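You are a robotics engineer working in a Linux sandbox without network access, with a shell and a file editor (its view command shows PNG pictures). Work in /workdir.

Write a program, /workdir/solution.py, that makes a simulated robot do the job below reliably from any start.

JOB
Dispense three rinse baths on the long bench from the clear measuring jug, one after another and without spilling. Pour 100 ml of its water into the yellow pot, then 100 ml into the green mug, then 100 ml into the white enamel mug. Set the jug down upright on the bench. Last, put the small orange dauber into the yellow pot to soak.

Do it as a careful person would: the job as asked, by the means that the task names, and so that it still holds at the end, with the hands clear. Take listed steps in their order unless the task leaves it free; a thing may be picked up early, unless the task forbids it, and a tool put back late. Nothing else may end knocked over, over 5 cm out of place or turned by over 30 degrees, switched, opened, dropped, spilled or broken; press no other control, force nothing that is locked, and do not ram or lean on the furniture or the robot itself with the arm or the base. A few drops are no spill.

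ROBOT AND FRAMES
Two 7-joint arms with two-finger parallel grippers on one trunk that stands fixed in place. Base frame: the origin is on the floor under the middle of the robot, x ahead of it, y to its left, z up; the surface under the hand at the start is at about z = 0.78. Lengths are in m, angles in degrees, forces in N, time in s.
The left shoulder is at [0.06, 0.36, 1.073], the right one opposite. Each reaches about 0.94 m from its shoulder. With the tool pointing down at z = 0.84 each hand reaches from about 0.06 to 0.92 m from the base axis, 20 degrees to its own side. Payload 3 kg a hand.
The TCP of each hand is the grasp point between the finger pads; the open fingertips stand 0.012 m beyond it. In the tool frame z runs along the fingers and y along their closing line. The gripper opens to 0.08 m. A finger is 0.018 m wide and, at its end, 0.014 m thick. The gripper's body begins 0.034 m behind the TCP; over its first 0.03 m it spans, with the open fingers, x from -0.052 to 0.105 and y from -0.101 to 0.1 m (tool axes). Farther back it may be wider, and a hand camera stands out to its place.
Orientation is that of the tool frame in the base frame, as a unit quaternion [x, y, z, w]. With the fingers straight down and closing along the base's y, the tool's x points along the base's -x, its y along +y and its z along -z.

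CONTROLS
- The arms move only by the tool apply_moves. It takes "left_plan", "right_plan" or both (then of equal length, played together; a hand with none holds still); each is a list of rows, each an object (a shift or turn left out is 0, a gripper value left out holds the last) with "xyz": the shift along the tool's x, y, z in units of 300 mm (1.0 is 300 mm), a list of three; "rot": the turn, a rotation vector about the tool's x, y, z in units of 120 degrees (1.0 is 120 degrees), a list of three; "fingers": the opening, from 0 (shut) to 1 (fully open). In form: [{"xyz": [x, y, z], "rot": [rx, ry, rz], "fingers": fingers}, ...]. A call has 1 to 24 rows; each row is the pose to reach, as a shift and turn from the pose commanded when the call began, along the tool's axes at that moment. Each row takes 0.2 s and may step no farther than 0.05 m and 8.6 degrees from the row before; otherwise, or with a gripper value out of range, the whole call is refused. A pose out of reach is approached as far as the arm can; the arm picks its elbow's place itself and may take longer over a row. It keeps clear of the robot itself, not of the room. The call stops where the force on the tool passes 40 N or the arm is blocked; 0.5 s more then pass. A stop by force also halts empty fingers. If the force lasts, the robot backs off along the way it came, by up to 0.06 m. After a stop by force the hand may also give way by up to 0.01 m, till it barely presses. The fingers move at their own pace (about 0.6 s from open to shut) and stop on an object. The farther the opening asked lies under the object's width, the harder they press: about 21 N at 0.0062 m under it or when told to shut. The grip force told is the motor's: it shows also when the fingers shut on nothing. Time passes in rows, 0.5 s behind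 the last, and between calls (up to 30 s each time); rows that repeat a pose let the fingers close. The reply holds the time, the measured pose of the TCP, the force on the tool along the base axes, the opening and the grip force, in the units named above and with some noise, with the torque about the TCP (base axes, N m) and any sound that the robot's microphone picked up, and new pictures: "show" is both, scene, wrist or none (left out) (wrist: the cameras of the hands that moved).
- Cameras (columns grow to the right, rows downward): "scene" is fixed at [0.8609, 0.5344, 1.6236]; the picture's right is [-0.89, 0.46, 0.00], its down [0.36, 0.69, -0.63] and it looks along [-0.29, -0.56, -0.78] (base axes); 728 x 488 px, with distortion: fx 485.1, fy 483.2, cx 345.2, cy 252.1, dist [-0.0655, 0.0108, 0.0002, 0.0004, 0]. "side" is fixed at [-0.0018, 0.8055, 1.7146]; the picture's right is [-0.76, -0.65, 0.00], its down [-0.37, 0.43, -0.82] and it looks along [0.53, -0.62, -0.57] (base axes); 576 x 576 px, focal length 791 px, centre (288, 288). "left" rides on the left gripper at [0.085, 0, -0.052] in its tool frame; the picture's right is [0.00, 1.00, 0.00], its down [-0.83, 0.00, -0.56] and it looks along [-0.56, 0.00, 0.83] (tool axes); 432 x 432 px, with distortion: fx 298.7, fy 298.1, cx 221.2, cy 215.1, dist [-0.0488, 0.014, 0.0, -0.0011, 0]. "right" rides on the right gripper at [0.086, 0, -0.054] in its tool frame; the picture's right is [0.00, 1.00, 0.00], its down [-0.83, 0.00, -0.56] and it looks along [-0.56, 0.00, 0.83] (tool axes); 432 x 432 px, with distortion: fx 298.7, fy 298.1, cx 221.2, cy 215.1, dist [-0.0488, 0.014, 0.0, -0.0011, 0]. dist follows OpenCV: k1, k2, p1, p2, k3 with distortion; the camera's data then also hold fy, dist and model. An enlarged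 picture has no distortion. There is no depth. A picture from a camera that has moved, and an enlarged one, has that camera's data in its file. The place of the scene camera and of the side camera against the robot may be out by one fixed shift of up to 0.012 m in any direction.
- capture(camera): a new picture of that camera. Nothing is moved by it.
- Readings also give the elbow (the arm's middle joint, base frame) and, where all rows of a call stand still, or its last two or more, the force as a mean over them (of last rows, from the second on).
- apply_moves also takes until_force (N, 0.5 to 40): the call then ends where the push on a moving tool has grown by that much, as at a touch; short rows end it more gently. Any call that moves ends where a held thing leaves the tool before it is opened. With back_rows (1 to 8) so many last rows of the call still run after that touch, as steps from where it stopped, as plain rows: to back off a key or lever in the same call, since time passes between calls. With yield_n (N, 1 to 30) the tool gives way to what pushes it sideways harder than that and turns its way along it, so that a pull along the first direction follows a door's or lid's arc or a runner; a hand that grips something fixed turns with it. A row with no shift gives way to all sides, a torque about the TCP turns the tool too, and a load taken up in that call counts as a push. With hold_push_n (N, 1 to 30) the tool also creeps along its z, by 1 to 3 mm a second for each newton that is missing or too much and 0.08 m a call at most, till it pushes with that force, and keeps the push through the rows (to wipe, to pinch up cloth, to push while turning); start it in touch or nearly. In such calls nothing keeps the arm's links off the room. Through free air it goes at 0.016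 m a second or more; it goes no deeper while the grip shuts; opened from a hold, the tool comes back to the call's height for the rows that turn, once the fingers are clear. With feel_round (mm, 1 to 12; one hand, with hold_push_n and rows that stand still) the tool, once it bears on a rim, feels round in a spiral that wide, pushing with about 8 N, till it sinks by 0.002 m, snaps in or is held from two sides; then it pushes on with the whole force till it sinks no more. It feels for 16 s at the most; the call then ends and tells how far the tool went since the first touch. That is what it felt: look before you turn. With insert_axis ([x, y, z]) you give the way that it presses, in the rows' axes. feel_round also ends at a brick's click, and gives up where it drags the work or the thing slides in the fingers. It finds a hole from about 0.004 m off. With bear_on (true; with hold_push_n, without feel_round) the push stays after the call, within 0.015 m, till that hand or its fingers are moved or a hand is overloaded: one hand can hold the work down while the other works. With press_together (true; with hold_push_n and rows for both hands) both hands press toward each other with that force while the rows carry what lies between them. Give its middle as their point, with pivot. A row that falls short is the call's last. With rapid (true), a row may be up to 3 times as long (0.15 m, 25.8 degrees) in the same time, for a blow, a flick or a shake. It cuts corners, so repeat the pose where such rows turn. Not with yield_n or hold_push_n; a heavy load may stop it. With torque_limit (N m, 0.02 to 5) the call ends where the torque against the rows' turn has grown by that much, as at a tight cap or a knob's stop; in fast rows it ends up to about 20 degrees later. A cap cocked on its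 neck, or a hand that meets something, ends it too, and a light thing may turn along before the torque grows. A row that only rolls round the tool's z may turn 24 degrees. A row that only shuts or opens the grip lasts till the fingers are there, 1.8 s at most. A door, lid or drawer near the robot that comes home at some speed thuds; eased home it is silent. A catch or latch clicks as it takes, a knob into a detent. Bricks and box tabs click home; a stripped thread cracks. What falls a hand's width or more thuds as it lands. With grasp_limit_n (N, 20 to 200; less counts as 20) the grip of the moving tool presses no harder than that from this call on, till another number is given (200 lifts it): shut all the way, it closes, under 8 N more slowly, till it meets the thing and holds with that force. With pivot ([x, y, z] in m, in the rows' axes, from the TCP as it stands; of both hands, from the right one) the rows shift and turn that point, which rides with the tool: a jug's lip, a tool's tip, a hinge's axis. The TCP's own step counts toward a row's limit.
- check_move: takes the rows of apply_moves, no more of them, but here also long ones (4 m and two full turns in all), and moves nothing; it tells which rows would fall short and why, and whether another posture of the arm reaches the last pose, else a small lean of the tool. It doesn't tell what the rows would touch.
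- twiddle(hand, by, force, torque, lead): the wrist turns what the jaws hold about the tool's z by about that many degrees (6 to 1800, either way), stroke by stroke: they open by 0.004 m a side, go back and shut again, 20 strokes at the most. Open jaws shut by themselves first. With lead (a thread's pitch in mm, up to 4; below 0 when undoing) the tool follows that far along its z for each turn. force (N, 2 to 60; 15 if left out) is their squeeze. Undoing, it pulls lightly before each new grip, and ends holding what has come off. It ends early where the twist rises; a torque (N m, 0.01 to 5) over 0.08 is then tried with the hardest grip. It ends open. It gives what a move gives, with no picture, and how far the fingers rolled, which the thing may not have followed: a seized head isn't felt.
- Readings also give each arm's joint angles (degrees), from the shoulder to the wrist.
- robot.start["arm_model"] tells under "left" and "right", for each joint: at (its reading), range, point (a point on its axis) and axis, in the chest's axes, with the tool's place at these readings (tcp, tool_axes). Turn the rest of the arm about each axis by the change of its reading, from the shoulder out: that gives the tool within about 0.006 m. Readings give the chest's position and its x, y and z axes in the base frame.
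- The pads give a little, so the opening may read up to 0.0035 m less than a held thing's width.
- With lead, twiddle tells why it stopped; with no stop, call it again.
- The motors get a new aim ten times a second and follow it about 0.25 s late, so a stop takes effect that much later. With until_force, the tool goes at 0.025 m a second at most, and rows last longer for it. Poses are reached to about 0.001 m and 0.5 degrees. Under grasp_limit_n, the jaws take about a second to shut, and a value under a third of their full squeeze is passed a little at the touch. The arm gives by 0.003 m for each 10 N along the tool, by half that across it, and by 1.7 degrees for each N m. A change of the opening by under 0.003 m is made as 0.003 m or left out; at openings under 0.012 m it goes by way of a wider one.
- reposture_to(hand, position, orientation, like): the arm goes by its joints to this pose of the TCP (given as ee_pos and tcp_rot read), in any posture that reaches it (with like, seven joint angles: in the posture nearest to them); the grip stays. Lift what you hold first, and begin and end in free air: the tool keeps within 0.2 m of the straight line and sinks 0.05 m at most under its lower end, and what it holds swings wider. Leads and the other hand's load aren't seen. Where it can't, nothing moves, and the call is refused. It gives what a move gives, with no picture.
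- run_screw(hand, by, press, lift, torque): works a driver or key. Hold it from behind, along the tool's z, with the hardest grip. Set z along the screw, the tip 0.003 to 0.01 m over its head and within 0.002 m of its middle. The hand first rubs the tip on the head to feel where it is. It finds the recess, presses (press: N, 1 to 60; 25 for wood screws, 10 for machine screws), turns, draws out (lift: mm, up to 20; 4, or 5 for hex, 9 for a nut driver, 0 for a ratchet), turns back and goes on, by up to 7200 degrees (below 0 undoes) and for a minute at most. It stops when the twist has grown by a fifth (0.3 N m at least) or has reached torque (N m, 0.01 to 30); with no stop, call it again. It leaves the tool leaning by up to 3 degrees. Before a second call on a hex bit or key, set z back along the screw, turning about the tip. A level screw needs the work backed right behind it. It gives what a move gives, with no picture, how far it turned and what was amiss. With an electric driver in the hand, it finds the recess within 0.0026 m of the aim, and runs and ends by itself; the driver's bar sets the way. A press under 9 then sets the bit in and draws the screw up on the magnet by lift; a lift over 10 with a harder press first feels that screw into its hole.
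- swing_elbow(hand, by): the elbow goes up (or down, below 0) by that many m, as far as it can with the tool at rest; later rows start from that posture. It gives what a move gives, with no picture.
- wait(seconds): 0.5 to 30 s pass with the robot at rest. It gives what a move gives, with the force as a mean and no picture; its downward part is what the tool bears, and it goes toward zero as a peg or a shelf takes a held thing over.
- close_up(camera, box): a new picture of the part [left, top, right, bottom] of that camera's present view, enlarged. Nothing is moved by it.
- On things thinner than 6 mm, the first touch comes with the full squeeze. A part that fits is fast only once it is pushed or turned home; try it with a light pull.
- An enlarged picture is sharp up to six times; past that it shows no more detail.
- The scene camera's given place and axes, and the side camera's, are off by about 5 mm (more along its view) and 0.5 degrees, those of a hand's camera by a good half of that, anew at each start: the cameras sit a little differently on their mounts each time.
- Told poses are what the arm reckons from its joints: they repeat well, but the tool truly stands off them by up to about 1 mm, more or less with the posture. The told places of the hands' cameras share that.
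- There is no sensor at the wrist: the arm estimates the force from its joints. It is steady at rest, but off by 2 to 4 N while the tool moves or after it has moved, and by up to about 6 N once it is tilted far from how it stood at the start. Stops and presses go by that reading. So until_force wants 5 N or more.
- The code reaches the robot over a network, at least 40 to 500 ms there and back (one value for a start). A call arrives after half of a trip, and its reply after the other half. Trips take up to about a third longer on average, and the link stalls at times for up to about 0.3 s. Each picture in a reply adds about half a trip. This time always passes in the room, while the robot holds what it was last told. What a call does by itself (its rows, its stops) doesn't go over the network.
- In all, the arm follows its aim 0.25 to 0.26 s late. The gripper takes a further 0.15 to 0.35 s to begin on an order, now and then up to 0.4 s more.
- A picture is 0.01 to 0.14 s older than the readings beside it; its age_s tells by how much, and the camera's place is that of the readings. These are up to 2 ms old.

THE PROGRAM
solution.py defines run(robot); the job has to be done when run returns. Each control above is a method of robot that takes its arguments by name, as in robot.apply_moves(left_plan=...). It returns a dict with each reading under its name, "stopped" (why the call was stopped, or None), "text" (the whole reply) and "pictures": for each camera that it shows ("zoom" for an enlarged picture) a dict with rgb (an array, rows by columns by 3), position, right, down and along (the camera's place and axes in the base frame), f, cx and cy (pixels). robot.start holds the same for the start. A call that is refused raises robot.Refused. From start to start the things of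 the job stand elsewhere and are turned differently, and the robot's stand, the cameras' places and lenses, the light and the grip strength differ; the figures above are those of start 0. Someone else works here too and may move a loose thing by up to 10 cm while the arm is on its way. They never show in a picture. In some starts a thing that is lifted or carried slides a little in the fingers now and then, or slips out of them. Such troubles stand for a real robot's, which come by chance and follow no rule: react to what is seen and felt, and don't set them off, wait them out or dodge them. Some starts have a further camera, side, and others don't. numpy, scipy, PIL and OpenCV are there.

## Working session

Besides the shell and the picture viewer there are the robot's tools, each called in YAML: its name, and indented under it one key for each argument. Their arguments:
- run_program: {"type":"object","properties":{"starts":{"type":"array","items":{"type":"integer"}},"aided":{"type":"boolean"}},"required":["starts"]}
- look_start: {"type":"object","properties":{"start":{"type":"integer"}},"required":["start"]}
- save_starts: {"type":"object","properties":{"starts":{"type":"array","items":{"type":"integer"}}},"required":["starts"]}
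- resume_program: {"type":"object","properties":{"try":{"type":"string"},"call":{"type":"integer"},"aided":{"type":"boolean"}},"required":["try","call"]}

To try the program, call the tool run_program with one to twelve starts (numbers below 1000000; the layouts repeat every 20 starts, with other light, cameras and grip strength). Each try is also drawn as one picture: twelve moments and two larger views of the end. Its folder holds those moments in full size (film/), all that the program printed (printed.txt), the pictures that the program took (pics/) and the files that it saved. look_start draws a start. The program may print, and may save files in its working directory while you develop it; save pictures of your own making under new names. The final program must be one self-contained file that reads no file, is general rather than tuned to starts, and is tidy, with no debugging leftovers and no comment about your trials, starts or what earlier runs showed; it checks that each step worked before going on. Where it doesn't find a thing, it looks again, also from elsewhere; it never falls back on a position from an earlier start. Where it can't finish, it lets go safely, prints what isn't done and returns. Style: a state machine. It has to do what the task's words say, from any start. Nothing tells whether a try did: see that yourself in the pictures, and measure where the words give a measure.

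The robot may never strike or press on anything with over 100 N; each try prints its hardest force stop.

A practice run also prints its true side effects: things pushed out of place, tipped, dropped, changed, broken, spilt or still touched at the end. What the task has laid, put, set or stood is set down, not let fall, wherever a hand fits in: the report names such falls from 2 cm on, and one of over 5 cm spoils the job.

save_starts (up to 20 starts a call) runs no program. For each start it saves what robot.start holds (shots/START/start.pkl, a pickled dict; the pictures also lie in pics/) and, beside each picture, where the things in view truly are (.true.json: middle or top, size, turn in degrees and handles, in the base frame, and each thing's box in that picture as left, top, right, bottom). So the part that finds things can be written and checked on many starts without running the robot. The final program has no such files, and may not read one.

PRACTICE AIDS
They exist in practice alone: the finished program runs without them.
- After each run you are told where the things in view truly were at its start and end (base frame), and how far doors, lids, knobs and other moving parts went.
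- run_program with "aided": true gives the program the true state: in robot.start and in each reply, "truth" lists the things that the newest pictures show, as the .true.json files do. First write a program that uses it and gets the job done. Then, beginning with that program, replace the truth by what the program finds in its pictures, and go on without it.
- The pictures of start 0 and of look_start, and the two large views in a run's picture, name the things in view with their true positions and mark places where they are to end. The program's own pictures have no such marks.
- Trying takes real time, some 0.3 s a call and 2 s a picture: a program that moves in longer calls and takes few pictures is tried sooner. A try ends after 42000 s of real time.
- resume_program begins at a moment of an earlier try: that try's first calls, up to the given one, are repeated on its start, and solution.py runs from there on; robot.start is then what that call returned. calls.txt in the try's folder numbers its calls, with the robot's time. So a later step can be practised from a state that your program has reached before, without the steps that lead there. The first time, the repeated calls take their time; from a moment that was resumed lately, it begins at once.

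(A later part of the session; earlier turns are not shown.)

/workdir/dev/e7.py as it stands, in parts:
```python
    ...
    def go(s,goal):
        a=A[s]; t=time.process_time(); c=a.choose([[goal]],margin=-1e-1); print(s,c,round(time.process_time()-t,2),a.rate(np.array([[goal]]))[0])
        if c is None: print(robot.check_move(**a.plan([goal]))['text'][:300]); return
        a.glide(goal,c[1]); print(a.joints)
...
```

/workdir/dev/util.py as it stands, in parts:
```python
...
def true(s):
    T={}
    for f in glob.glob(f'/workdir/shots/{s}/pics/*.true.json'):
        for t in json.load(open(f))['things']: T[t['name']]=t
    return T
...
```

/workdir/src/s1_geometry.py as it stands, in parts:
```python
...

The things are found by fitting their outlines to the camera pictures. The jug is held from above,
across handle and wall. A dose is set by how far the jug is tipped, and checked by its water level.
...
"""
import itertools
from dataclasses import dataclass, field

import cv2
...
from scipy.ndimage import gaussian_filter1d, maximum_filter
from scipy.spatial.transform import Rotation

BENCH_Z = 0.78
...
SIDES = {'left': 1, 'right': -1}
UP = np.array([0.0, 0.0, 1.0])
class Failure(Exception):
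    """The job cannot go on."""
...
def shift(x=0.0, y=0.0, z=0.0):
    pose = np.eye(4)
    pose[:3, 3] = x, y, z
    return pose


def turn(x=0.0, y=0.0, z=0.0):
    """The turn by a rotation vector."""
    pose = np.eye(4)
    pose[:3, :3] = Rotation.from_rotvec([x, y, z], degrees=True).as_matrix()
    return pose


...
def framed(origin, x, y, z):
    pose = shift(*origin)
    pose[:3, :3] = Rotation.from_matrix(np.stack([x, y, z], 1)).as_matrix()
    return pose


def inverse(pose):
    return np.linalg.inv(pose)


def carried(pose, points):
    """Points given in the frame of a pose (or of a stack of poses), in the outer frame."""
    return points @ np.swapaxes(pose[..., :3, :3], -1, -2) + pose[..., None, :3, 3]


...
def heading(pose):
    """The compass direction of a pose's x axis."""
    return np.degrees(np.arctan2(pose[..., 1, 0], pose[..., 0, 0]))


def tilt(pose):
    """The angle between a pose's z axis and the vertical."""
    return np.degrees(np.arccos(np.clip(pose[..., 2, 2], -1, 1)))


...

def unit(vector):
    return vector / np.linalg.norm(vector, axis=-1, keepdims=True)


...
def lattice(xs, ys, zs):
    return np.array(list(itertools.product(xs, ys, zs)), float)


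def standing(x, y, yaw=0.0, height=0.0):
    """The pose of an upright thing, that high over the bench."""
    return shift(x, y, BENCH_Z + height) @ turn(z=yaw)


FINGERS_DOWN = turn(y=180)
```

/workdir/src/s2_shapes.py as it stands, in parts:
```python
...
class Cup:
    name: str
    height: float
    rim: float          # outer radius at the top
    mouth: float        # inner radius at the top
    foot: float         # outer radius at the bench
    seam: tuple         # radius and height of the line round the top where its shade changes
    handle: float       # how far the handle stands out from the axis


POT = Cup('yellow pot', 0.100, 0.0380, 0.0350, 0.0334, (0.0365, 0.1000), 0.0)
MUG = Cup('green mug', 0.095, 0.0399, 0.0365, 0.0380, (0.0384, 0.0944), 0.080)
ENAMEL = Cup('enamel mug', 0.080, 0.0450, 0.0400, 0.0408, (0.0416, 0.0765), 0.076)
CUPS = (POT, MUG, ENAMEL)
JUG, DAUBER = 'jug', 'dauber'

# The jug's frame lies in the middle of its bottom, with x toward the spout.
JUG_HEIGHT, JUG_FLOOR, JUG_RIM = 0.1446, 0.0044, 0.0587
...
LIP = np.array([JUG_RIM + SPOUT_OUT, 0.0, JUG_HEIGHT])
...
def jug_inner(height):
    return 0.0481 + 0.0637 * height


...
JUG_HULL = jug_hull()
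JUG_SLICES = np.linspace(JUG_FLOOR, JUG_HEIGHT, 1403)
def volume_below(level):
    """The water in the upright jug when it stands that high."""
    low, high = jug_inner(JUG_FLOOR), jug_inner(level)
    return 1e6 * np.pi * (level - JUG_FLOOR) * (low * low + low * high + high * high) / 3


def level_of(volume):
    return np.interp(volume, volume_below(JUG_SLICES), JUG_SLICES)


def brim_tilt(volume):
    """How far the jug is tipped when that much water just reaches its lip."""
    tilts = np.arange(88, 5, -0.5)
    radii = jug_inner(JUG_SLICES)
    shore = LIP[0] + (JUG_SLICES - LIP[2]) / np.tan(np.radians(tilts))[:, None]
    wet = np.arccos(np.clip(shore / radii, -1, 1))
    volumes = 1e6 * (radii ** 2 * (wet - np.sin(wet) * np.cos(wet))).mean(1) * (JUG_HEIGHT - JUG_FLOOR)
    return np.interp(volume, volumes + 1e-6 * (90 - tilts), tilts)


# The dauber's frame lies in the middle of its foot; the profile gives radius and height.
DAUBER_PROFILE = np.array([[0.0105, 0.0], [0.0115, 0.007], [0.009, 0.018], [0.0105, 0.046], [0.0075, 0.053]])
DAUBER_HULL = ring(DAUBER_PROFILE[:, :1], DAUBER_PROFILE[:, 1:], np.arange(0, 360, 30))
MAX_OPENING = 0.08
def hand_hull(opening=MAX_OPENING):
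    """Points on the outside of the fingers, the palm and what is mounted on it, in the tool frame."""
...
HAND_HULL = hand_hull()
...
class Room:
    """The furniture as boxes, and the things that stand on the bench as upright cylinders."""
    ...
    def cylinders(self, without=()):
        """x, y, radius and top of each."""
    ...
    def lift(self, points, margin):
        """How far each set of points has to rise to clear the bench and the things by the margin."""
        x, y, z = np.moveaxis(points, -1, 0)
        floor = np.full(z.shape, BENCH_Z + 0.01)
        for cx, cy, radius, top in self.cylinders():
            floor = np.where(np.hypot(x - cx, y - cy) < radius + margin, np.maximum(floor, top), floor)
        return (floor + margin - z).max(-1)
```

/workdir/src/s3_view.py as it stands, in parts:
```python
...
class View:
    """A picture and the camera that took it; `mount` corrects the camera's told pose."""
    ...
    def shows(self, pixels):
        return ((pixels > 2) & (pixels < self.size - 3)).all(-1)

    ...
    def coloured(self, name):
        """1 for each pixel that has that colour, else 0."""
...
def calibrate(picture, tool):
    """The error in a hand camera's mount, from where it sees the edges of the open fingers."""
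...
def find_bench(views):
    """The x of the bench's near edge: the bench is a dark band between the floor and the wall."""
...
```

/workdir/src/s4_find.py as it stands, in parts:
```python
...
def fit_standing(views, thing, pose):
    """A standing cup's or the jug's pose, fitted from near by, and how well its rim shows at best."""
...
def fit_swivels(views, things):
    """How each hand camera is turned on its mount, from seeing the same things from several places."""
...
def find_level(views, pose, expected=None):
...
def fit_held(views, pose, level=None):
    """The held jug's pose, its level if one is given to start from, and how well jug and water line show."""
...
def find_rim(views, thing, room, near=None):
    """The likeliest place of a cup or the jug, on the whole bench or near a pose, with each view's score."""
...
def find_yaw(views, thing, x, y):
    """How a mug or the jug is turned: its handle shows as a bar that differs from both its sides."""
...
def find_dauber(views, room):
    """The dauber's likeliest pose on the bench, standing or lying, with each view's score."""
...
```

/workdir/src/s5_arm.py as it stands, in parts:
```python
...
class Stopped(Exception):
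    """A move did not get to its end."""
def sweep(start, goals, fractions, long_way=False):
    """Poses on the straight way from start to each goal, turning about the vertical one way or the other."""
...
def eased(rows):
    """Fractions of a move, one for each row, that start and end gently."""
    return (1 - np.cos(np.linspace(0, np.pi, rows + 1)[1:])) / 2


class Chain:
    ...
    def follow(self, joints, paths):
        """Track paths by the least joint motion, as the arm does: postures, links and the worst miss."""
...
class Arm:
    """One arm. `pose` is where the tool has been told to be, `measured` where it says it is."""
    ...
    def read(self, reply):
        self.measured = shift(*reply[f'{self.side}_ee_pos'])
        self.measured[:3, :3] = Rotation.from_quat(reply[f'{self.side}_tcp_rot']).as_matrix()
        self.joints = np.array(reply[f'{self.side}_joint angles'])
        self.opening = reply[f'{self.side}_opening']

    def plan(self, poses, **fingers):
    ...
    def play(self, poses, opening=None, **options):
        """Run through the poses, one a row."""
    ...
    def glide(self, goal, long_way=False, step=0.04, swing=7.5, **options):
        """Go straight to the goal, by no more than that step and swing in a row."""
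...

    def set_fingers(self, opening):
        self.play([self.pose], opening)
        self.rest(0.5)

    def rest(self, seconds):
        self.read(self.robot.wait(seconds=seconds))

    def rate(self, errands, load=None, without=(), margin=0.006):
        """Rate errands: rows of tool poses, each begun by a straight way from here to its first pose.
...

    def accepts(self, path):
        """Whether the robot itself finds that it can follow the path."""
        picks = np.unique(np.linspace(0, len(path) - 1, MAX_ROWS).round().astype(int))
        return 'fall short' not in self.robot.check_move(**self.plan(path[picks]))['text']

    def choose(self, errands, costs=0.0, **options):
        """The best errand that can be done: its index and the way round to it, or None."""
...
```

View /workdir/dev/m.png

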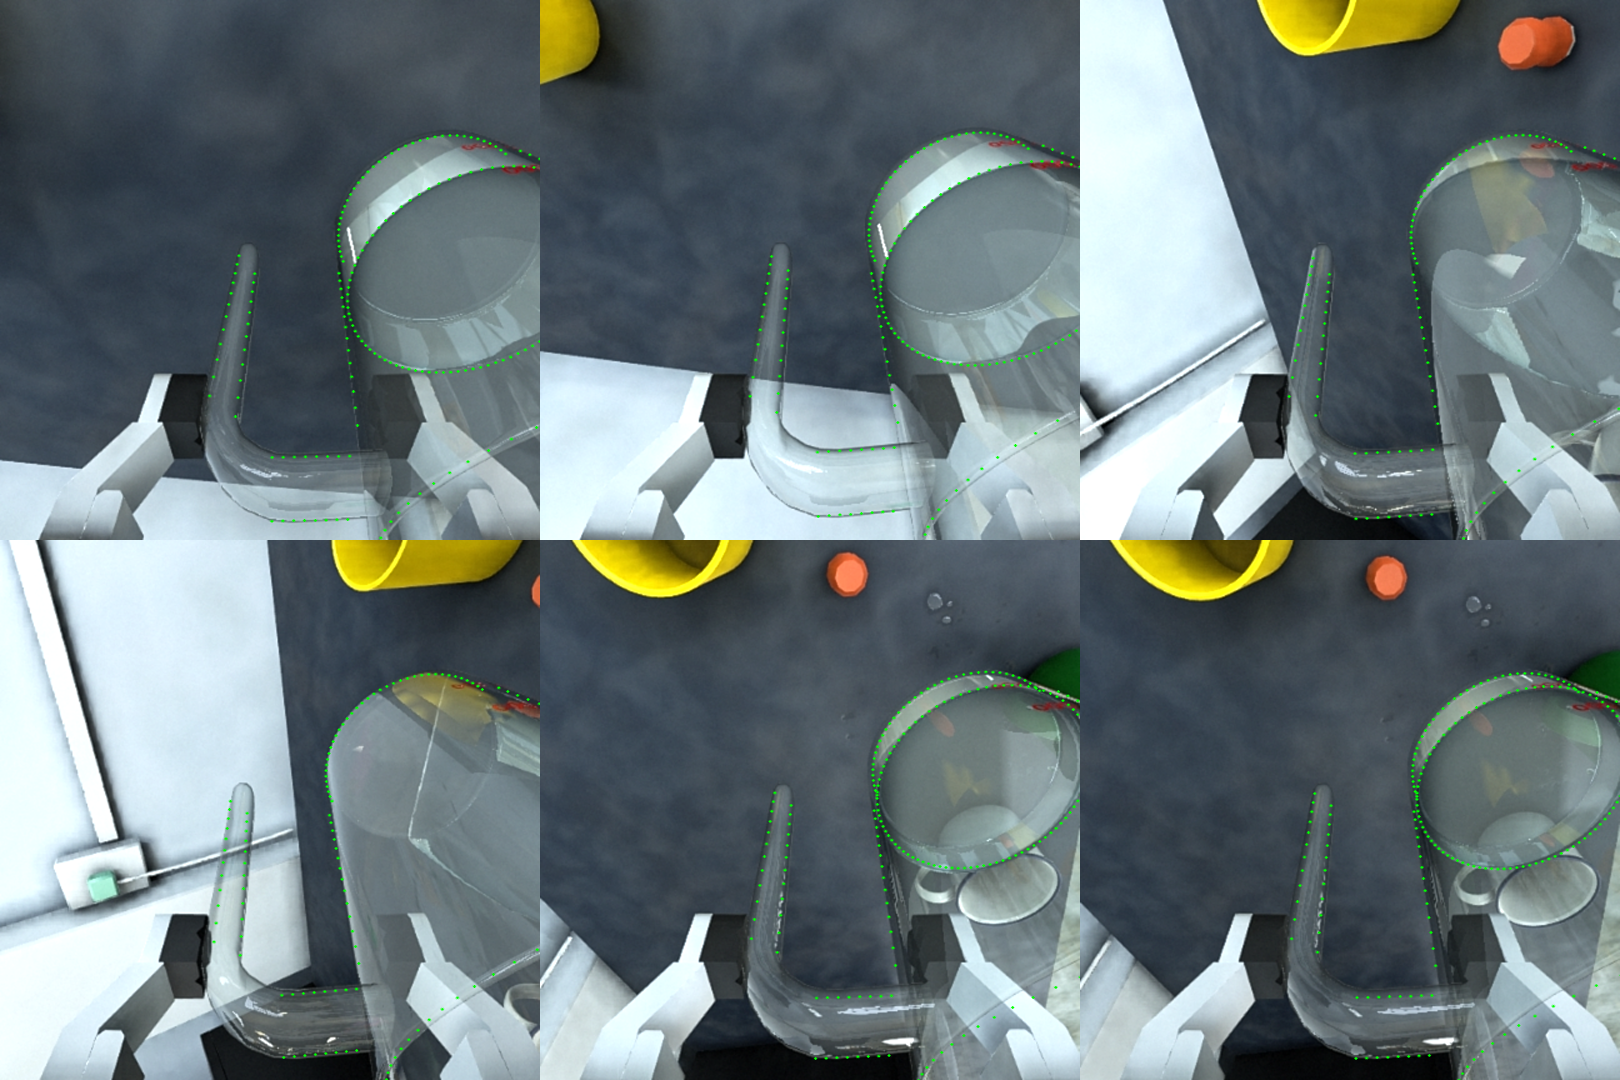

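```bash
cd /workdir; python3 - <<'E'
p='src/s2_shapes.py'; s=open(p).read()
old=s[s.index("def brim_tilt(volume):"):s.index("# The dauber's frame lies")]
new='''def volume_at_brim(tilts):
    """The water that just reaches the lip of the jug at each tilt."""
    radii = jug_inner(JUG_SLICES)
    shore = LIP[0] + (JUG_SLICES - LIP[2]) / np.tan(np.radians(tilts))[:, None]
    wet = np.arccos(np.clip(shore / radii, -1, 1))
    return 1e6 * (radii ** 2 * (wet - np.sin(wet) * np.cos(wet))).mean(1) * (JUG_HEIGHT - JUG_FLOOR)


BRIM_TILTS = np.arange(81, 5, -0.5)
BRIM_VOLUMES = volume_at_brim(BRIM_TILTS)


def brim_tilt(volume):
    return np.interp(volume, BRIM_VOLUMES, BRIM_TILTS)


'''
s=s.replace(old,new)
s=s.replace("JUG, DAUBER = 'jug', 'dauber'","JUG, DAUBER = 'jug', 'dauber'\nTHINGS = (*CUPS, JUG, DAUBER)")
s=s.replace('''    handle: float       # how far the handle stands out from the axis
''','''    handle: float       # how far the handle stands out from the axis

    def __str__(self):
        return self.name
''')
s=s.replace('''        """How far each set of points has to rise to clear the bench and the things by the margin."""''','''        """How far each set of the jug's points has to rise to clear the bench and the other things."""''')
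s=s.replace('''        for cx, cy, radius, top in self.cylinders():
            floor''','''        for cx, cy, radius, top in self.cylinders(without=(JUG,)):
            floor''')
open(p,'w').write(s)

p='src/s5_arm.py'; s=open(p).read()
s=s.replace('''    def accepts(self, path):''','''    def after(self, path):
        """This arm as it would be at the end of the path."""
        arm = copy.copy(self)
        arm.pose, arm.joints = path[-1], self.chain.follow(self.joints, path[None])[0][0, -1]
        return arm

    def accepts(self, path):''')
s=s.replace('''    def set_fingers(self, opening):''','''    def touch(self, goal):
        """Go slowly toward the goal; tells whether something was met on the way."""
        try:
            self.glide(goal, step=0.004, until_force=8)
        except Stopped:
            return True
        return False

    def set_fingers(self, opening):''')
open(p,'w').write(s)
p='src/s1_geometry.py'; s=open(p).read()
s=s.replace("import itertools\nfrom dataclasses import dataclass, field\n","import copy\nimport itertools\nfrom dataclasses import dataclass\nfrom enum import Enum, auto\n")
s=s.replace('''def unit(vector):''','''def apart(pose, other):
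    return np.linalg.norm(pose[..., :3, 3] - other[..., :3, 3], axis=-1)


def unit(vector):''')
open(p,'w').write(s)
E
cat > src/s6_pour.py <<'E'
from s5_arm import *  # BUILD-DROP


# ---------------------------------------------------------------- pouring

DOSE = 100
CARRY = 0.13        # how high over the bench the jug's bottom travels
READY = 10          # how far short of its brim the jug is tipped for a last look
ROW_TIME = 0.2


def outflow(volume, tilts):
    """What runs out while the jug goes through these tilts, one a row. The spout acts as a weir."""
    left = volume
    for angle in np.interp(np.arange(0, len(tilts) - 1, 0.25), range(len(tilts)), tilts):
        left -= ROW_TIME / 4 * 0.48 * max(angle - brim_tilt(left) - 1.4, 0) ** 2
    return volume - left


def dosing_tilts(volume, dose):
    """The tilts, one for each row of a single call, that let the dose run out at an even flow."""
    start = brim_tilt(volume) - 3
    drained = brim_tilt(volume - dose * np.clip(np.arange(-3, 18) / 17, 0, 1)) - brim_tilt(volume)

    def tilts(lead):
        rise = start + drained + lead * np.append(eased(6), np.ones(15))
        return np.append(rise, rise[-1] - [4, 11, 18])

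    return tilts(brentq(lambda lead: outflow(volume, tilts(lead)) - dose, 0, 30))


class Pour:
    """One way to tip the jug over a cup: its lip sinks toward the cup's middle as the tilt grows.

    The spout points to `yaw`. While the jug is still upright, its lip stands `ahead` beyond the cup.
    """
    TILTS = np.arange(0, 91, 3.0)
    TIPPED = np.stack([turn(y=angle) @ shift(*-LIP) for angle in TILTS])

    def __init__(self, room, cup, volume, yaw, ahead):
        self.frame = standing(*room.things[cup][:2, 3], yaw, cup.height)
        self.ready = brim_tilt(volume) - READY
        self.deepest = min(brim_tilt(volume - DOSE) + 12, 88)
        to_go = np.maximum(1 - self.TILTS / self.ready, 0)
        self.forward = ahead * to_go - 0.006
        poses = self.frame @ np.stack([shift(x) for x in self.forward]) @ self.TIPPED
        needed = np.maximum(room.lift(carried(poses, JUG_HULL), 0.008), 0.015)
        needed = np.maximum.accumulate(needed[::-1])[::-1]
        self.height = needed + to_go * (CARRY + JUG_HEIGHT - cup.height - needed[0])
        fall = np.interp(self.ready + READY + 2, self.TILTS, self.height)
        self.cost = 100 * max(fall - 0.022, 0) + 2 * ahead if fall < 0.06 else np.inf

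    def jug(self, tilts):
        """The jug's pose at each of the tilts."""
        forward, height = (np.interp(tilts, self.TILTS, values) for values in (self.forward, self.height))
        return np.stack([self.frame @ shift(x, 0, z) @ turn(y=angle) @ shift(*-LIP)
                         for x, z, angle in zip(forward, height, tilts)])


def ways_to_pour(room, cup, volume):
    """The pours into that cup, each with the jug's poses from upright to its deepest tilt, and their costs."""
    pours = [Pour(room, cup, volume, yaw, ahead) for yaw in range(0, 360, 15) for ahead in (0, 0.12)]
    return pours, np.stack([pour.jug(np.linspace(0, pour.deepest, 10)) for pour in pours]), [pour.cost for pour in pours]


# ---------------------------------------------------------------- grips and places

# A grip is the tool's pose in the frame of the thing.
POURING_GRIPS = [shift(-0.078, 0, 0.117) @ turn(z=flip) @ FINGERS_DOWN for flip in (90, -90)]
RIM_GRIPS = [turn(z=side) @ shift(0.057, 0, 0.119) @ turn(z=flip) @ FINGERS_DOWN
             for side in (60, 90, 120, -60, -90, -120) for flip in (90, -90)]
LEANS = (0, 15, -15, 30, -30)
HOVER = 0.15        # how high over a grip the hand travels


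def laden(grip):
    """The arguments by which an arm rates errands with the jug in that grip."""
    return dict(load=carried(inverse(grip), JUG_HULL), without=(JUG,), margin=0.004)


def down_to(tool):
    """The errand from hovering over a tool pose down to it."""
    return np.stack([shift(z=height) @ tool for height in np.linspace(HOVER, 0, 6)])


def jug_places(room, to_grip_anew):
    """The likeliest free places for the jug, with their costs. Mid-bench is best, clear of pot and dauber."""
    xs, ys, yaws = lattice(room.edge + np.arange(0.09, 0.45, 0.025), np.arange(-0.24, 0.28, 0.03), range(-180, 180, 30)).T
    places = np.stack([standing(*place) for place in zip(xs, ys, yaws)])
    gap = room.gap(carried(places, JUG_HULL[JUG_HULL[:, 2] < 0.03]) + [0, 0, 0.01], (JUG,)).min(1)
    costs = 3 * np.exp(-gap / 0.02) + 60 * (np.maximum(abs(xs - room.middle) - 0.13, 0) + np.maximum(abs(ys) - 0.12, 0))
    if to_grip_anew:
        costs += abs(yaws) / 60 + 10 * np.maximum(xs - 0.65, 0) + 10 * (apart(places, room.things[JUG]) < 0.04)
    else:
        for thing in (POT, DAUBER):
            costs += 20 * np.maximum(0.19 - apart(places, room.things[thing]), 0)
    best = np.argsort(np.where(gap > 0.015, costs, np.inf))[:150]
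    return places[best], costs[best]


def dauber_grips(pose):
    """Grips near the dauber's top that let it hang below the fingers, with their costs."""
    if tilt(pose) > 45:
        leans = (35, 45)
        return [shift(-0.007, 0, 0.043) @ turn(y=90 + lean, z=0) @ turn(z=180) for lean in leans], np.array(leans) / 30
    yaws, leans, _ = lattice(range(0, 360, 15), LEANS, [0]).T
    return [shift(z=0.051) @ turn(z=yaw) @ FINGERS_DOWN @ turn(y=lean) for yaw, lean in zip(yaws, leans)], abs(leans) / 15


def dips(pot, grip, opening):
    """Tool poses that hold the dauber as deep in the pot as the fingers fit, with their costs."""
    dauber = carried(inverse(grip), DAUBER_HULL)
    tools, costs = [], []
    for lean in LEANS:
        tool = FINGERS_DOWN @ turn(y=lean)
        points = carried(tool, np.vstack([dauber, hand_hull(opening)]))
        for depth in np.arange(0.03, -0.012, -0.001):
            middle, radius = cv2.minEnclosingCircle(points[points[:, 2] < depth, :2].astype(np.float32))
            if radius < POT.mouth - 0.002:
                tool = shift(-middle[0], -middle[1], POT.height - depth) @ tool
                tools += [standing(*pot[:2, 3], yaw) @ tool for yaw in range(0, 360, 15)]
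                costs += [200 * carried(tool, dauber)[:, 2].min()] * 24
                break
    return tools, np.array(costs)
E
sed -i 's/^from scipy.spatial.transform/from scipy.optimize import brentq\nfrom scipy.spatial.transform/' src/s1_geometry.py
cat > src/s7_eyes.py <<'E'
from s4_find import *  # BUILD-DROP


# ---------------------------------------------------------------- looking

CAMERA = framed([0.0862, 0, -0.0535], [0, 1, 0], [-0.8266, 0, -0.5628], [-0.5628, 0, 0.8266])


def looking(eye, target, downward):
    """The tool pose that puts the hand's camera at the eye, aimed at the target."""
    along = unit(np.subtract(target, eye))
    down = unit(downward - along * (along @ downward))
    return framed(eye, np.cross(down, along), down, along) @ inverse(CAMERA)


class Eyes:
    """The two hand cameras. What they show of the things is kept in the room."""

    def __init__(self, robot, room, arms):
        self.robot, self.room = robot, room
        self.mounts = {side: calibrate(robot.start['pictures'][side], arm.measured) for side, arm in arms.items()}
        self.calibrated = False

    def view(self, side):
        return View(self.robot.capture(camera=side)['pictures'][side], self.mounts[side], side)

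    def enlarged(self, view, points):
        """A close-up of the part of a present view that holds the points."""
        pixels = np.clip(view.pixels(points), 0, view.size)
        half = min(np.ptp(pixels, axis=0).max() / 2 + 10, view.size.min() / 2)
        middle = np.clip((pixels.min(0) + pixels.max(0)) / 2, half, view.size - half)
        box = np.concatenate([middle - half, middle + half]).round().astype(int).tolist()
        picture = self.robot.close_up(camera=view.camera, box=box)['pictures']['zoom']
        return View(picture, self.mounts[view.camera], view.camera)

    def swivel(self, views):
        """Finish the cameras' calibration from views of the things as they now stand."""
        views = views + [View(self.robot.start['pictures'][side], self.mounts[side], side) for side in SIDES]
        for side, swivel in fit_swivels(views, self.room.things).items():
            self.mounts[side] = self.mounts[side] @ swivel
            for view in views:
                if view.camera == side:
                    view.pose = view.told @ self.mounts[side]
        self.calibrated = True

    def sight_round(self, thing, views, known):
        """A cup's or the jug's pose, near the known one or else anywhere, and the views that show it."""
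        if known is not None:
            x, y, scores = find_rim(views, thing, self.room, known)
        if known is not None and scores.max() > 0.3:
            yaw = heading(known)
        else:
            x, y, scores = find_rim(views, thing, self.room)
            if scores.max() < 0.48:
                return None, []
            yaw = 0 if thing == POT else find_yaw(views, thing, x, y)
        views = [view for view, score in zip(views, scores) if score > 0.3]
        return fit_standing(views, thing, standing(x, y, yaw))[0], views

    def sight_dauber(self, views):
        pose, scores = find_dauber(views, self.room)
        return (pose, [view for view, score in zip(views, scores) if score > 0.6]) if scores.max() > 0.72 else (None, [])

    def locate(self, thing, views, afresh=False):
        """Bring a thing's pose up to date; tells whether the views show it."""
        known = None if afresh else self.room.things.get(thing)
        pose, views = self.sight_dauber(views) if thing == DAUBER else self.sight_round(thing, views, known)
        if pose is None:
            return False
        distance = min(apart(view.pose, pose) for view in views)
        if known is None or distance < 0.35 or apart(pose, known) > (0.04 if thing == DAUBER else 0.01) * distance:
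            self.room.things[thing] = pose
        return True
E
cat > src/s8_job.py <<'E'
from s6_pour import *  # BUILD-DROP
from s7_eyes import *  # BUILD-DROP


# ---------------------------------------------------------------- the job

class State(Enum):
    SURVEY = auto()
    TAKE_JUG = auto()
    FETCH_JUG = auto()
    GAUGE = auto()
    POUR = auto()
    SET_DOWN = auto()
    TAKE_DAUBER = auto()
    SOAK = auto()
    CHECK = auto()
    RECOVER = auto()
    GIVE_UP = auto()
    DONE = auto()


class Job:
    """The state machine. Each state is the method of the same name, which returns the next state."""
    MAX_STEPS, MAX_SETBACKS = 70, 10

    def __init__(self, robot):
        self.room = Room(find_bench([View(robot.start['pictures'][side]) for side in SIDES]))
        self.arms = {side: Arm(robot, side, self.room) for side in SIDES}
        self.eyes = Eyes(robot, self.room, self.arms)
        self.arm = self.held = self.grip = None     # the arm at work, what it holds and how
        self.upright = np.eye(4)                    # corrects what its camera tells of the held jug
        self.volume = 450.0                         # the water in the jug; nominal until it is gauged
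        self.due = list(CUPS)                       # the cups that still wait for water
        self.bath = 0.0                             # the water in the first of them
        self.tipped = None                          # the tilts of a dose that is not yet gauged
        self.offsets = [0.0]                        # how much farther than reckoned the doses ran, as tilts
        self.jug_down = self.soaking = False

    # ------------------------------------------------------------ moving and looking

    def travel(self, arm, goals, costs=0.0, **options):
        """Go to the best of the goals; tells whether there was one."""
        choice = arm.choose([[goal] for goal in goals], costs, **options)
        if choice:
            arm.glide(goals[choice[0]], choice[1])
        return bool(choice)

    def park(self, arm):
        """Out of the way beside the work, with the camera on it."""
        side = SIDES[arm.side]
        goals = [looking([min(0.34, self.room.edge + 0.04) + x, (0.52 + y) * side, 1.28 + z],
                         [self.room.middle, 0.02 * side, 0.82], UP)
                 for x, y, z in ((0, 0, 0), (0.05, 0, 0.05), (0.05, -0.05, 0.05), (0, 0.05, 0))]
        if not self.travel(arm, goals, 3 * np.arange(4)):
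            side_on = shift(0.4, 0.4 * side, 1.2) @ FINGERS_DOWN
            arm.repose(side_on)
            self.travel(arm, goals, 3 * np.arange(4))

    def overlook(self, arm, x, y, height=1.35):
        """Put the camera high over that place; tells whether the arm could."""
        eye = np.array([x, y, height])
        home = (arm.shoulder - eye) * [1, 1, 0]
        turns = np.array([0, 45, -45, 90, -90])
        goals = [looking(eye, [x + 0.02, y / 2, 0.8], turn(z=angle)[:3, :3] @ home) for angle in turns]
        return self.travel(arm, goals, abs(turns) / 10)

    def look(self):
        """Bring all that stands on the bench up to date; gives the things seen and the working hand's view."""
        self.arm.rest(0.5)
        views = {side: self.eyes.view(side) for side in SIDES}
        loose = [thing for thing in THINGS if thing != self.held]
        return [thing for thing in loose if self.eyes.locate(thing, list(views.values()))], views[self.arm.side]

    def moved(self, layout, things=THINGS, by=0.012):
        return any(apart(self.room.things[thing], layout[thing]) > by for thing in things if thing != self.held)

    def grasp(self, arm, thing, grip, long_way, widths):
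        """Come down on a thing, looking again at each stage, and close the fingers on it."""
        if self.arm not in (None, arm):
            self.park(self.arm)
        self.arm, layout = arm, dict(self.room.things)
        arm.glide(shift(z=HOVER) @ layout[thing] @ grip, long_way, opening=min(widths[1] + 0.028, MAX_OPENING))
        for height in (0.055, 0.0):
            seen, view = self.look()
            if thing not in seen or self.moved(layout):
                raise Stopped(f'things have moved near the {thing}')
            goal = shift(z=height) @ self.room.things[thing] @ grip
            if height:
                arm.glide(goal, step=0.025)
            elif arm.touch(goal):
                raise Stopped(f'the hand met something on its way down to the {thing}')
        if thing == JUG:
            self.take_reference(self.room.things[JUG])
        arm.set_fingers(0)
        if not widths[0] < arm.opening < widths[1]:
            raise Stopped(f'the fingers missed the {thing}')
        self.held, self.grip, self.widths = thing, grip, widths
        arm.glide(shift(z=0.015) @ arm.pose, step=0.005)
        arm.rest(0.5)
        arm.glide(shift(z=CARRY if thing == JUG else HOVER) @ goal, step=0.025)
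        self.check_hold()

    def check_hold(self):
        if self.arm.opening < self.widths[0]:
            raise Stopped(f'the {self.held} has left the fingers')

    def jug_views(self, pose):
        """The working hand's view of the jug in that pose, and a close-up of its lower part."""
        view = self.eyes.view(self.arm.side)
        lower = carried(pose, JUG_HULL[JUG_HULL[:, 2] < 0.075])
        return [view, self.eyes.enlarged(view, lower[view.shows(view.pixels(lower))])]

    def take_reference(self, pose):
        """The jug still stands on the bench, so whatever tilt the camera shows of it is the camera's error."""
        self.arm.rest(0.5)
        seen, _, support, _ = fit_held(self.jug_views(pose), pose)
        if support < 0.3 or apart(seen, pose) > 0.008:
            raise Stopped('the jug is not between the fingers')
        self.upright = inverse(seen) @ standing(*(seen @ [0, 0, 0.1, 1])[:2], heading(seen))

    def prospect(self, arm, grip):
        """What it costs to take the jug by that grip and to pour what is due, and the way round to it."""
        errand = down_to(self.room.things[JUG] @ grip)
        (cost,), (long_way,), (path,) = arm.rate(errand[None], without=(JUG,))
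        if not np.isfinite(cost):
            return np.inf, long_way
        arm = arm.after(np.concatenate([path, errand[::-1]]))
        for later, cup in enumerate(self.due):
            _, jugs, costs = ways_to_pour(self.room, cup, self.volume - later * DOSE)
            ratings, _, paths = arm.rate(jugs @ grip, **laden(grip))
            best = np.argmin(ratings + costs)
            if not np.isfinite(ratings[best] + costs[best]):
                return (cost + 20 * (len(self.due) - later) if later else np.inf), long_way
            cost += ratings[best] + costs[best]
            arm = arm.after(paths[best, :-len(jugs[best]) + 1])
        return cost, long_way

    # ------------------------------------------------------------ the states

    def survey(self):
        """Find all things from above, from further places if need be, and park both hands."""
        missing, views = [thing for thing in THINGS if not (thing == DAUBER and self.soaking)], []
        for x, y in ((0.02, 0.17), (-0.1, 0.2), (0.12, 0.17), (0.02, 0.3)):
            for side, arm in self.arms.items():
                self.overlook(arm, self.room.middle + x, y * SIDES[side])
            arm.rest(0.5)
            latest = [self.eyes.view(side) for side in SIDES]
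            missing = [thing for thing in missing if not self.eyes.locate(thing, latest, afresh=True)]
            views += latest
            if not missing:
                break
        for arm in self.arms.values():
            self.park(arm)
        if missing:
            raise Failure(f'cannot find the {" or the ".join(map(str, missing))}')
        if not self.eyes.calibrated:
            arm.rest(0.5)
            self.eyes.swivel(views + [self.eyes.view(side) for side in SIDES])
            for thing in THINGS:
                self.eyes.locate(thing, views, afresh=True)
        self.arm = None
        return State.TAKE_DAUBER if self.jug_down and not self.due else State.TAKE_JUG

    def take_jug(self):
        """Take the jug by the arm and the grip that suit the pours best."""
        options = [(*self.prospect(arm, grip), arm, grip) for arm in self.arms.values() for grip in POURING_GRIPS]
        cost, long_way, arm, grip = min(options, key=lambda option: option[0])
        if not np.isfinite(cost):
            return State.FETCH_JUG
        self.grasp(arm, JUG, grip, long_way, (0.043, 0.054))
        return State.GAUGE

    def fetch_jug(self):
        """The jug cannot be taken for pouring where it stands: take it by its rim, to move it."""
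        errands = [down_to(self.room.things[JUG] @ grip) for grip in RIM_GRIPS]
        for arm in sorted(self.arms.values(), key=lambda arm: np.linalg.norm(self.room.things[JUG][:3, 3] - arm.shoulder)):
            choice = arm.choose(errands, without=(JUG,))
            if choice:
                self.grasp(arm, JUG, RIM_GRIPS[choice[0]], choice[1], (0.001, 0.01))
                return State.SET_DOWN
        raise Failure('the jug is out of reach')

    def gauge(self):
        """Measure how the jug hangs in the fingers and how much water it holds, and book the last dose."""
        self.arm.rest(2)
        self.check_hold()
        pose = self.arm.measured @ inverse(self.grip) @ inverse(self.upright)
        views = self.jug_views(pose)
        expected = None if self.tipped is None else level_of(self.volume - outflow(self.volume, self.tipped))
        if expected is None:
            pose = fit_held(views, pose)[0]
        pose, level, support, clarity = fit_held(views, pose, find_level(views, pose, expected))
        self.grip = inverse(pose @ self.upright) @ self.arm.measured
        volume = volume_below(level)
        if self.tipped is not None:
            dose = self.volume - volume
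            self.offsets.append(brentq(lambda extra: outflow(self.volume, self.tipped + extra) - max(dose, 0.1), -20, 20))
            self.bath, self.tipped = self.bath + dose, None
            if self.bath > DOSE - 7:
                print(f'{self.due.pop(0)}: {self.bath:.0f} ml')
                self.bath = 0.0
        self.volume = volume
        return State.POUR if self.due else State.SET_DOWN

    def pour(self):
        """Carry the jug to the next cup, make sure of that cup's place, and tip out what it still lacks."""
        arm, cup, grip, layout = self.arm, self.due[0], self.grip, dict(self.room.things)
        pours, jugs, costs = ways_to_pour(self.room, cup, self.volume)
        choice = arm.choose(jugs @ grip, costs, **laden(grip))
        if not choice:
            return State.SET_DOWN
        pour = pours[choice[0]]
        arm.glide(pour.jug([0])[0] @ grip, choice[1], step=0.03, swing=6)
        self.look()
        if self.moved(layout, by=0.008):
            return State.POUR
        try:
            arm.play(pour.jug(pour.ready * eased(16)) @ grip)
            seen, view = self.look()
            self.check_hold()
            if self.moved(layout, [cup]):
                return State.POUR
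            grip = grip @ inverse(arm.measured) @ arm.pose      # the arm gives under the load
            self.tipped = dosing_tilts(self.volume, DOSE - self.bath) - np.mean(self.offsets)
            arm.play(pour.jug(pour.ready + (self.tipped[0] - pour.ready) * eased(6)) @ grip)
            arm.play(pour.jug(self.tipped) @ grip)
        finally:
            arm.play(pour.jug(tilt(arm.pose @ inverse(grip)) * (1 - eased(18))) @ grip)
        return State.GAUGE

    def set_down(self):
        """Stand the jug on a free place: for good, or to grip it anew."""
        arm, layout = self.arm, dict(self.room.things)
        places, costs = jug_places(self.room, bool(self.due))
        choice = arm.choose([down_to(place @ self.grip) for place in places], costs, **laden(self.grip))
        if not choice:
            raise Failure('there is no place for the jug')
        goal = places[choice[0]] @ self.grip
        arm.glide(shift(z=CARRY) @ goal, choice[1], step=0.03, swing=6)
        self.look()
        self.check_hold()
        if self.moved(layout):
            return State.SET_DOWN
        arm.glide(shift(z=0.025) @ goal, step=0.025)
        arm.touch(shift(z=-0.004) @ goal)
        self.room.things[JUG] = places[choice[0]]
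        self.let_go(min(arm.opening + 0.03, MAX_OPENING))
        if JUG not in self.look()[0]:
            raise Stopped('the jug does not show where it was set down')
        self.jug_down = not self.due
        return State.TAKE_DAUBER if self.jug_down else State.TAKE_JUG

    def let_go(self, opening):
        self.arm.set_fingers(opening)
        self.held = None
        self.arm.glide(shift(z=HOVER) @ self.arm.pose, step=0.025)

    def take_dauber(self):
        """Take the dauber with the arm that reaches both it and the pot best."""
        dauber, options = self.room.things[DAUBER], []
        grips, costs = dauber_grips(dauber)
        errands = np.stack([down_to(dauber @ grip) for grip in grips])
        for arm in self.arms.values():
            ratings, long_way, paths = arm.rate(errands, without=(DAUBER,))
            for index in np.argsort(ratings + costs)[:3]:
                if np.isfinite(ratings[index]):
                    tools, depths = dips(self.room.things[POT], grips[index], 0.025)
                    later = arm.after(np.concatenate([paths[index], errands[index, ::-1]]))
                    onward = later.rate(np.stack([down_to(tool) for tool in tools]), without=(DAUBER, POT))[0] + depths
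                    options.append((ratings[index] + costs[index] + onward.min(), arm, grips[index], long_way[index]))
        cost, arm, grip, long_way = min(options, key=lambda option: option[0], default=(np.inf, None, None, None))
        if not np.isfinite(cost):
            raise Failure('no arm can bring the dauber to the pot')
        self.grasp(arm, DAUBER, grip, long_way, (0.012, 0.026))
        return State.SOAK

    def soak(self):
        """Lower the dauber into the pot as far as the fingers fit, and let it go."""
        arm, layout = self.arm, dict(self.room.things)
        opening = arm.opening + 0.005
        tools, costs = dips(layout[POT], self.grip, opening)
        choice = arm.choose([down_to(tool) for tool in tools], costs, without=(DAUBER, POT))
        if not choice:
            raise Failure('the pot is out of reach')
        goal = tools[choice[0]]
        for height in (0.12, 0.075):
            arm.glide(shift(z=height) @ goal, choice[1] and height > 0.1, step=0.03)
            seen, _ = self.look()
            self.check_hold()
            if POT not in seen or self.moved(layout):
                arm.glide(shift(z=0.12) @ goal)
                return State.SOAK
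            goal = shift(*(self.room.things[POT] - layout[POT])[:3, 3]) @ tools[choice[0]]
        arm.touch(goal)
        self.let_go(opening)
        return State.CHECK

    def check(self):
        """Look into the pot for the dauber."""
        pot = self.room.things[POT]
        eye = pot[:3, 3] + [0, 0, 0.36]
        home = (self.arm.shoulder - eye) * [1, 1, 0]
        self.travel(self.arm, [looking(eye, pot[:3, 3], turn(z=angle)[:3, :3] @ home) for angle in range(0, 360, 30)])
        _, view = self.look()
        xs, ys = (pot[axis, 3] + np.arange(-0.03, 0.0301, 0.001) for axis in (0, 1))
        self.soaking = view.plan(view.coloured('orange'), xs, ys, 0.04)[0].sum() > 80
        if not self.soaking:
            raise Stopped('the dauber does not show in the pot')
        self.park(self.arm)
        return State.DONE

    def recover(self):
        """After a setback: rise clear, and take up the job from what is still in the hand."""
        arm = self.arm
        if arm is None:
            return State.SURVEY
        if self.held and arm.opening > self.widths[0]:
            arm.glide(shift(z=max(BENCH_Z + 0.25 - arm.pose[2, 3], 0.01)) @ arm.pose, step=0.025)
            return State.SOAK if self.held == DAUBER else State.GAUGE if arm.opening > 0.02 else State.SET_DOWN
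        arm.set_fingers(min(arm.opening + 0.02, MAX_OPENING))
        self.held = None
        arm.glide(shift(z=max(BENCH_Z + 0.27 - arm.pose[2, 3], 0.01)) @ arm.pose, step=0.025)
        self.park(arm)
        return State.SURVEY

    def give_up(self):
        return State.DONE


def run(robot):
    job, state, setbacks = Job(robot), State.SURVEY, 0
    for step in itertools.count():
        if state is State.DONE:
            break
        try:
            state = getattr(job, state.name.lower())()
        except (Stopped, robot.Refused) as trouble:
            print(f'{state.name}: {trouble}')
            setbacks += 1
            state = State.RECOVER if setbacks < job.MAX_SETBACKS else State.GIVE_UP
        except Failure as failure:
            print(f'{state.name}: {failure}')
            state = State.GIVE_UP
        if step == job.MAX_STEPS:
            state = State.GIVE_UP
E
python3 - <<'E'
p='/workdir/src/s5_arm.py'; s=open(p).read()
s=s.replace('''    def touch(self, goal):''','''    def repose(self, goal):
        """Go to the goal by the joints, into the posture nearest to the one at the start."""
        self.read(self.robot.reposture_to(
            hand=self.side, position=goal[:3, 3].tolist(), like=self.robot.start[f'{self.side}_joint angles'],
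            orientation=Rotation.from_matrix(goal[:3, :3]).as_quat().tolist()))
        self.pose = self.measured

    def touch(self, goal):''')
open(p,'w').write(s)
E
cd dev; cat > t_plan.py <<'E'
from data import *
from s8_job import *
import time
class Fake:
    Refused=RuntimeError
    def __init__(s,st): s.start=st
    def check_move(s,**k): return {'text':''}
    def apply_moves(s,**k): raise NotImplementedError
def fakeglide(self,goal,long_way=False,**k):
    path=sweep(self.pose,goal[None],np.arange(1,21)/20,long_way)[0]; a=self.after(path); self.pose,self.joints=a.pose,a.joints
Arm.glide=fakeglide
def mkjob(s):
    job=Job(Fake(start(s))); job.room.things=places(true(s))
    for side,arm in job.arms.items(): job.overlook(arm,job.room.middle+0.02,0.17*SIDES[side]); job.park(arm)
    return job
if __name__=='__main__':
  for s in range(20):
    job=mkjob(s); t=time.process_time()
    if len(job.room.things)<5: job.room.things={**places(true(s+20)),**job.room.things} if s not in (5,12) else job.room.things
    if len(job.room.things)<5: print(s,'incomplete'); continue
    o=[job.prospect(a,g)[0] for a in job.arms.values() for g in POURING_GRIPS]; t=time.process_time()-t
    J=job.room.things[JUG]
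    rim=[a.rate(np.stack([down_to(J@g) for g in RIM_GRIPS]),without=(JUG,))[0].min() for a in job.arms.values()]
    D=job.room.things[DAUBER]; gs,cs=dauber_grips(D)
    d=[(a.rate(np.stack([down_to(D@g) for g in gs]),without=(DAUBER,JUG))[0]+cs).min() for a in job.arms.values()]
    print(s,'edge %.2f'%job.room.edge,'jug',np.round(J[:2,3],2),round(heading(J)),'pour',np.round(o,1),'rim',np.round(rim,1),'dauber',np.round(d,1),'t %.1f'%t)
E
time python3 t_plan.py
```

```text
0 edge 0.45 jug [0.77 0.13] 100 pour [inf inf inf inf] rim [inf inf] dauber [inf inf] t 0.1
1 edge 0.36 jug [0.72 0.08] 179 pour [inf inf inf inf] rim [inf inf] dauber [inf inf] t 0.1
2 edge 0.46 jug [ 0.82 -0.09] 167 pour [inf inf inf inf] rim [inf inf] dauber [0.9 0.9] t 0.1
3 edge 0.41 jug [0.71 0.23] -165 pour [inf inf inf inf] rim [inf inf] dauber [2.4 inf] t 0.1
4 edge 0.45 jug [ 0.78 -0.02] 170 pour [inf inf inf inf] rim [inf inf] dauber [inf inf] t 0.1
5 edge 0.26 jug [0.59 0.05] 81 pour [inf inf inf inf] rim [inf inf] dauber [inf inf] t 0.1
6 edge 0.46 jug [0.76 0.09] -29 pour [inf inf inf inf] rim [inf inf] dauber [1. 1.] t 0.1
7 edge 0.46 jug [ 0.79 -0.02] 43 pour [inf inf inf inf] rim [inf inf] dauber [inf inf] t 0.1
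8 edge 0.46 jug [0.81 0.25] -112 pour [inf inf inf inf] rim [inf inf] dauber [1.  0.9] t 0.1
9 edge 0.46 jug [0.8 0.1] -147 pour [inf inf inf inf] rim [inf inf] dauber [inf 2.8] t 0.1
10 edge 0.45 jug [0.76 0.12] 106 pour [inf inf inf inf] rim [inf inf] dauber [inf inf] t 0.1
11 edge 0.46 jug [ 0.83 -0.07] -112 pour [inf inf inf inf] rim [inf inf] dauber [2.2 2.1] t 0.1
12 edge 0.52 jug [0.84 0.19] -131 pour [inf inf inf inf] rim [inf inf] dauber [inf 2.7] t 0.1
13 edge 0.45 jug [0.81 0.1 ] -76 pour [inf inf inf inf] rim [inf inf] dauber [2.2 2.2] t 0.1
14 edge 0.46 jug [0.79 0.21] 43 pour [inf inf inf inf] rim [inf inf] dauber [inf 0.9] t 0.1
15 edge 0.46 jug [0.84 0.1 ] 1 pour [inf inf inf inf] rim [inf inf] dauber [inf 2.1] t 0.1
16 edge 0.46 jug [0.83 0.16] -125 pour [inf inf inf inf] rim [inf inf] dauber [1.4 1.4] t 0.1
17 edge 0.41 jug [0.75 0.18] 109 pour [inf inf inf inf] rim [inf inf] dauber [1.1 1. ] t 0.1
18 edge 0.40 jug [0.72 0.12] 114 pour [inf inf inf inf] rim [inf inf] dauber [inf inf] t 0.1
19 edge 0.46 jug [0.8  0.11] -20 pour [inf inf inf inf] rim [inf inf] dauber [2.2 1. ] t 0.1
real	0m13.256s
user	0m11.927s
sys	0m0.951s
```

```bash
cd /workdir/dev; cat > t_dbg.py <<'E'
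from t_plan import *
np.set_printoptions(suppress=True,linewidth=160,precision=3)
job=mkjob(int(sys.argv[1])); a=job.arms['left']; print(a.joints,a.pose[:3,3],a.chain.limits.T)
J=job.room.things[JUG]
for g in POURING_GRIPS:
  for lw in (False,True):
    e=down_to(J@g); path=np.concatenate([sweep(a.pose,e[:1],np.arange(1,10)/10,lw)[0],e])
    po,li,miss=a.chain.follow(a.joints,path[None]); print(miss,po[0,-1].round(),np.minimum(po-a.chain.limits[:,0],a.chain.limits[:,1]-po).min(1).round())
    print(job.room.gap(carried(path,HAND_HULL),(JUG,)).min(1),job.room.gap(li[0]).min(1))
E
python3 t_dbg.py 0
```

```text
[ -7.17  -42.294 -10.521 131.52    9.983  85.179 -73.751] [0.392 0.437 1.255] [[-164.  -99. -164.   26. -164.  -33. -209.]
 [ 164.   99.  164.  168.  164.  179.  119.]]
[0.001] [  20.   57.    5.   56.   -5.   67. -145.] [[143.  42. 155.   8. 153.  90.  63.]]
[0.182 0.141 0.102 0.113 0.099 0.138 0.145 0.098 0.056 0.068 0.093 0.115 0.108 0.08  0.067] [0.291 0.247 0.203 0.161 0.2   0.217 0.242 0.205 0.169 0.134 0.133 0.133 0.132 0.102 0.072]
[0.001] [  5.  62.  35.  55. -33.  71. 225.] [[ 115.   37.   93.    6.  131.   87. -106.]]
[0.201 0.18  0.155 0.139 0.165 0.186 0.142 0.104 0.054 0.068 0.093 0.115 0.108 0.08  0.067] [0.304 0.267 0.224 0.19  0.229 0.238 0.245 0.205 0.169 0.134 0.133 0.133 0.132 0.102 0.072]
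[0.001] [ 11.  59.  22.  56. -20.  69.  41.] [[148.  40. 136.   8. 144.  89.  78.]]
[0.193 0.16  0.127 0.103 0.117 0.141 0.17  0.157 0.117 0.075 0.093 0.115 0.108 0.08  0.067] [0.298 0.26  0.221 0.181 0.211 0.225 0.257 0.216 0.175 0.134 0.133 0.133 0.132 0.102 0.072]
[0.001] [  21.   57.    5.   56.   -4.   67. -325.] [[ 136.   42.  149.    8.  155.   90. -117.]]
[0.181 0.13  0.088 0.125 0.116 0.159 0.145 0.107 0.086 0.075 0.093 0.115 0.108 0.08  0.067] [0.282 0.232 0.186 0.177 0.21  0.246 0.248 0.213 0.174 0.134 0.133 0.133 0.132 0.102 0.072]
```

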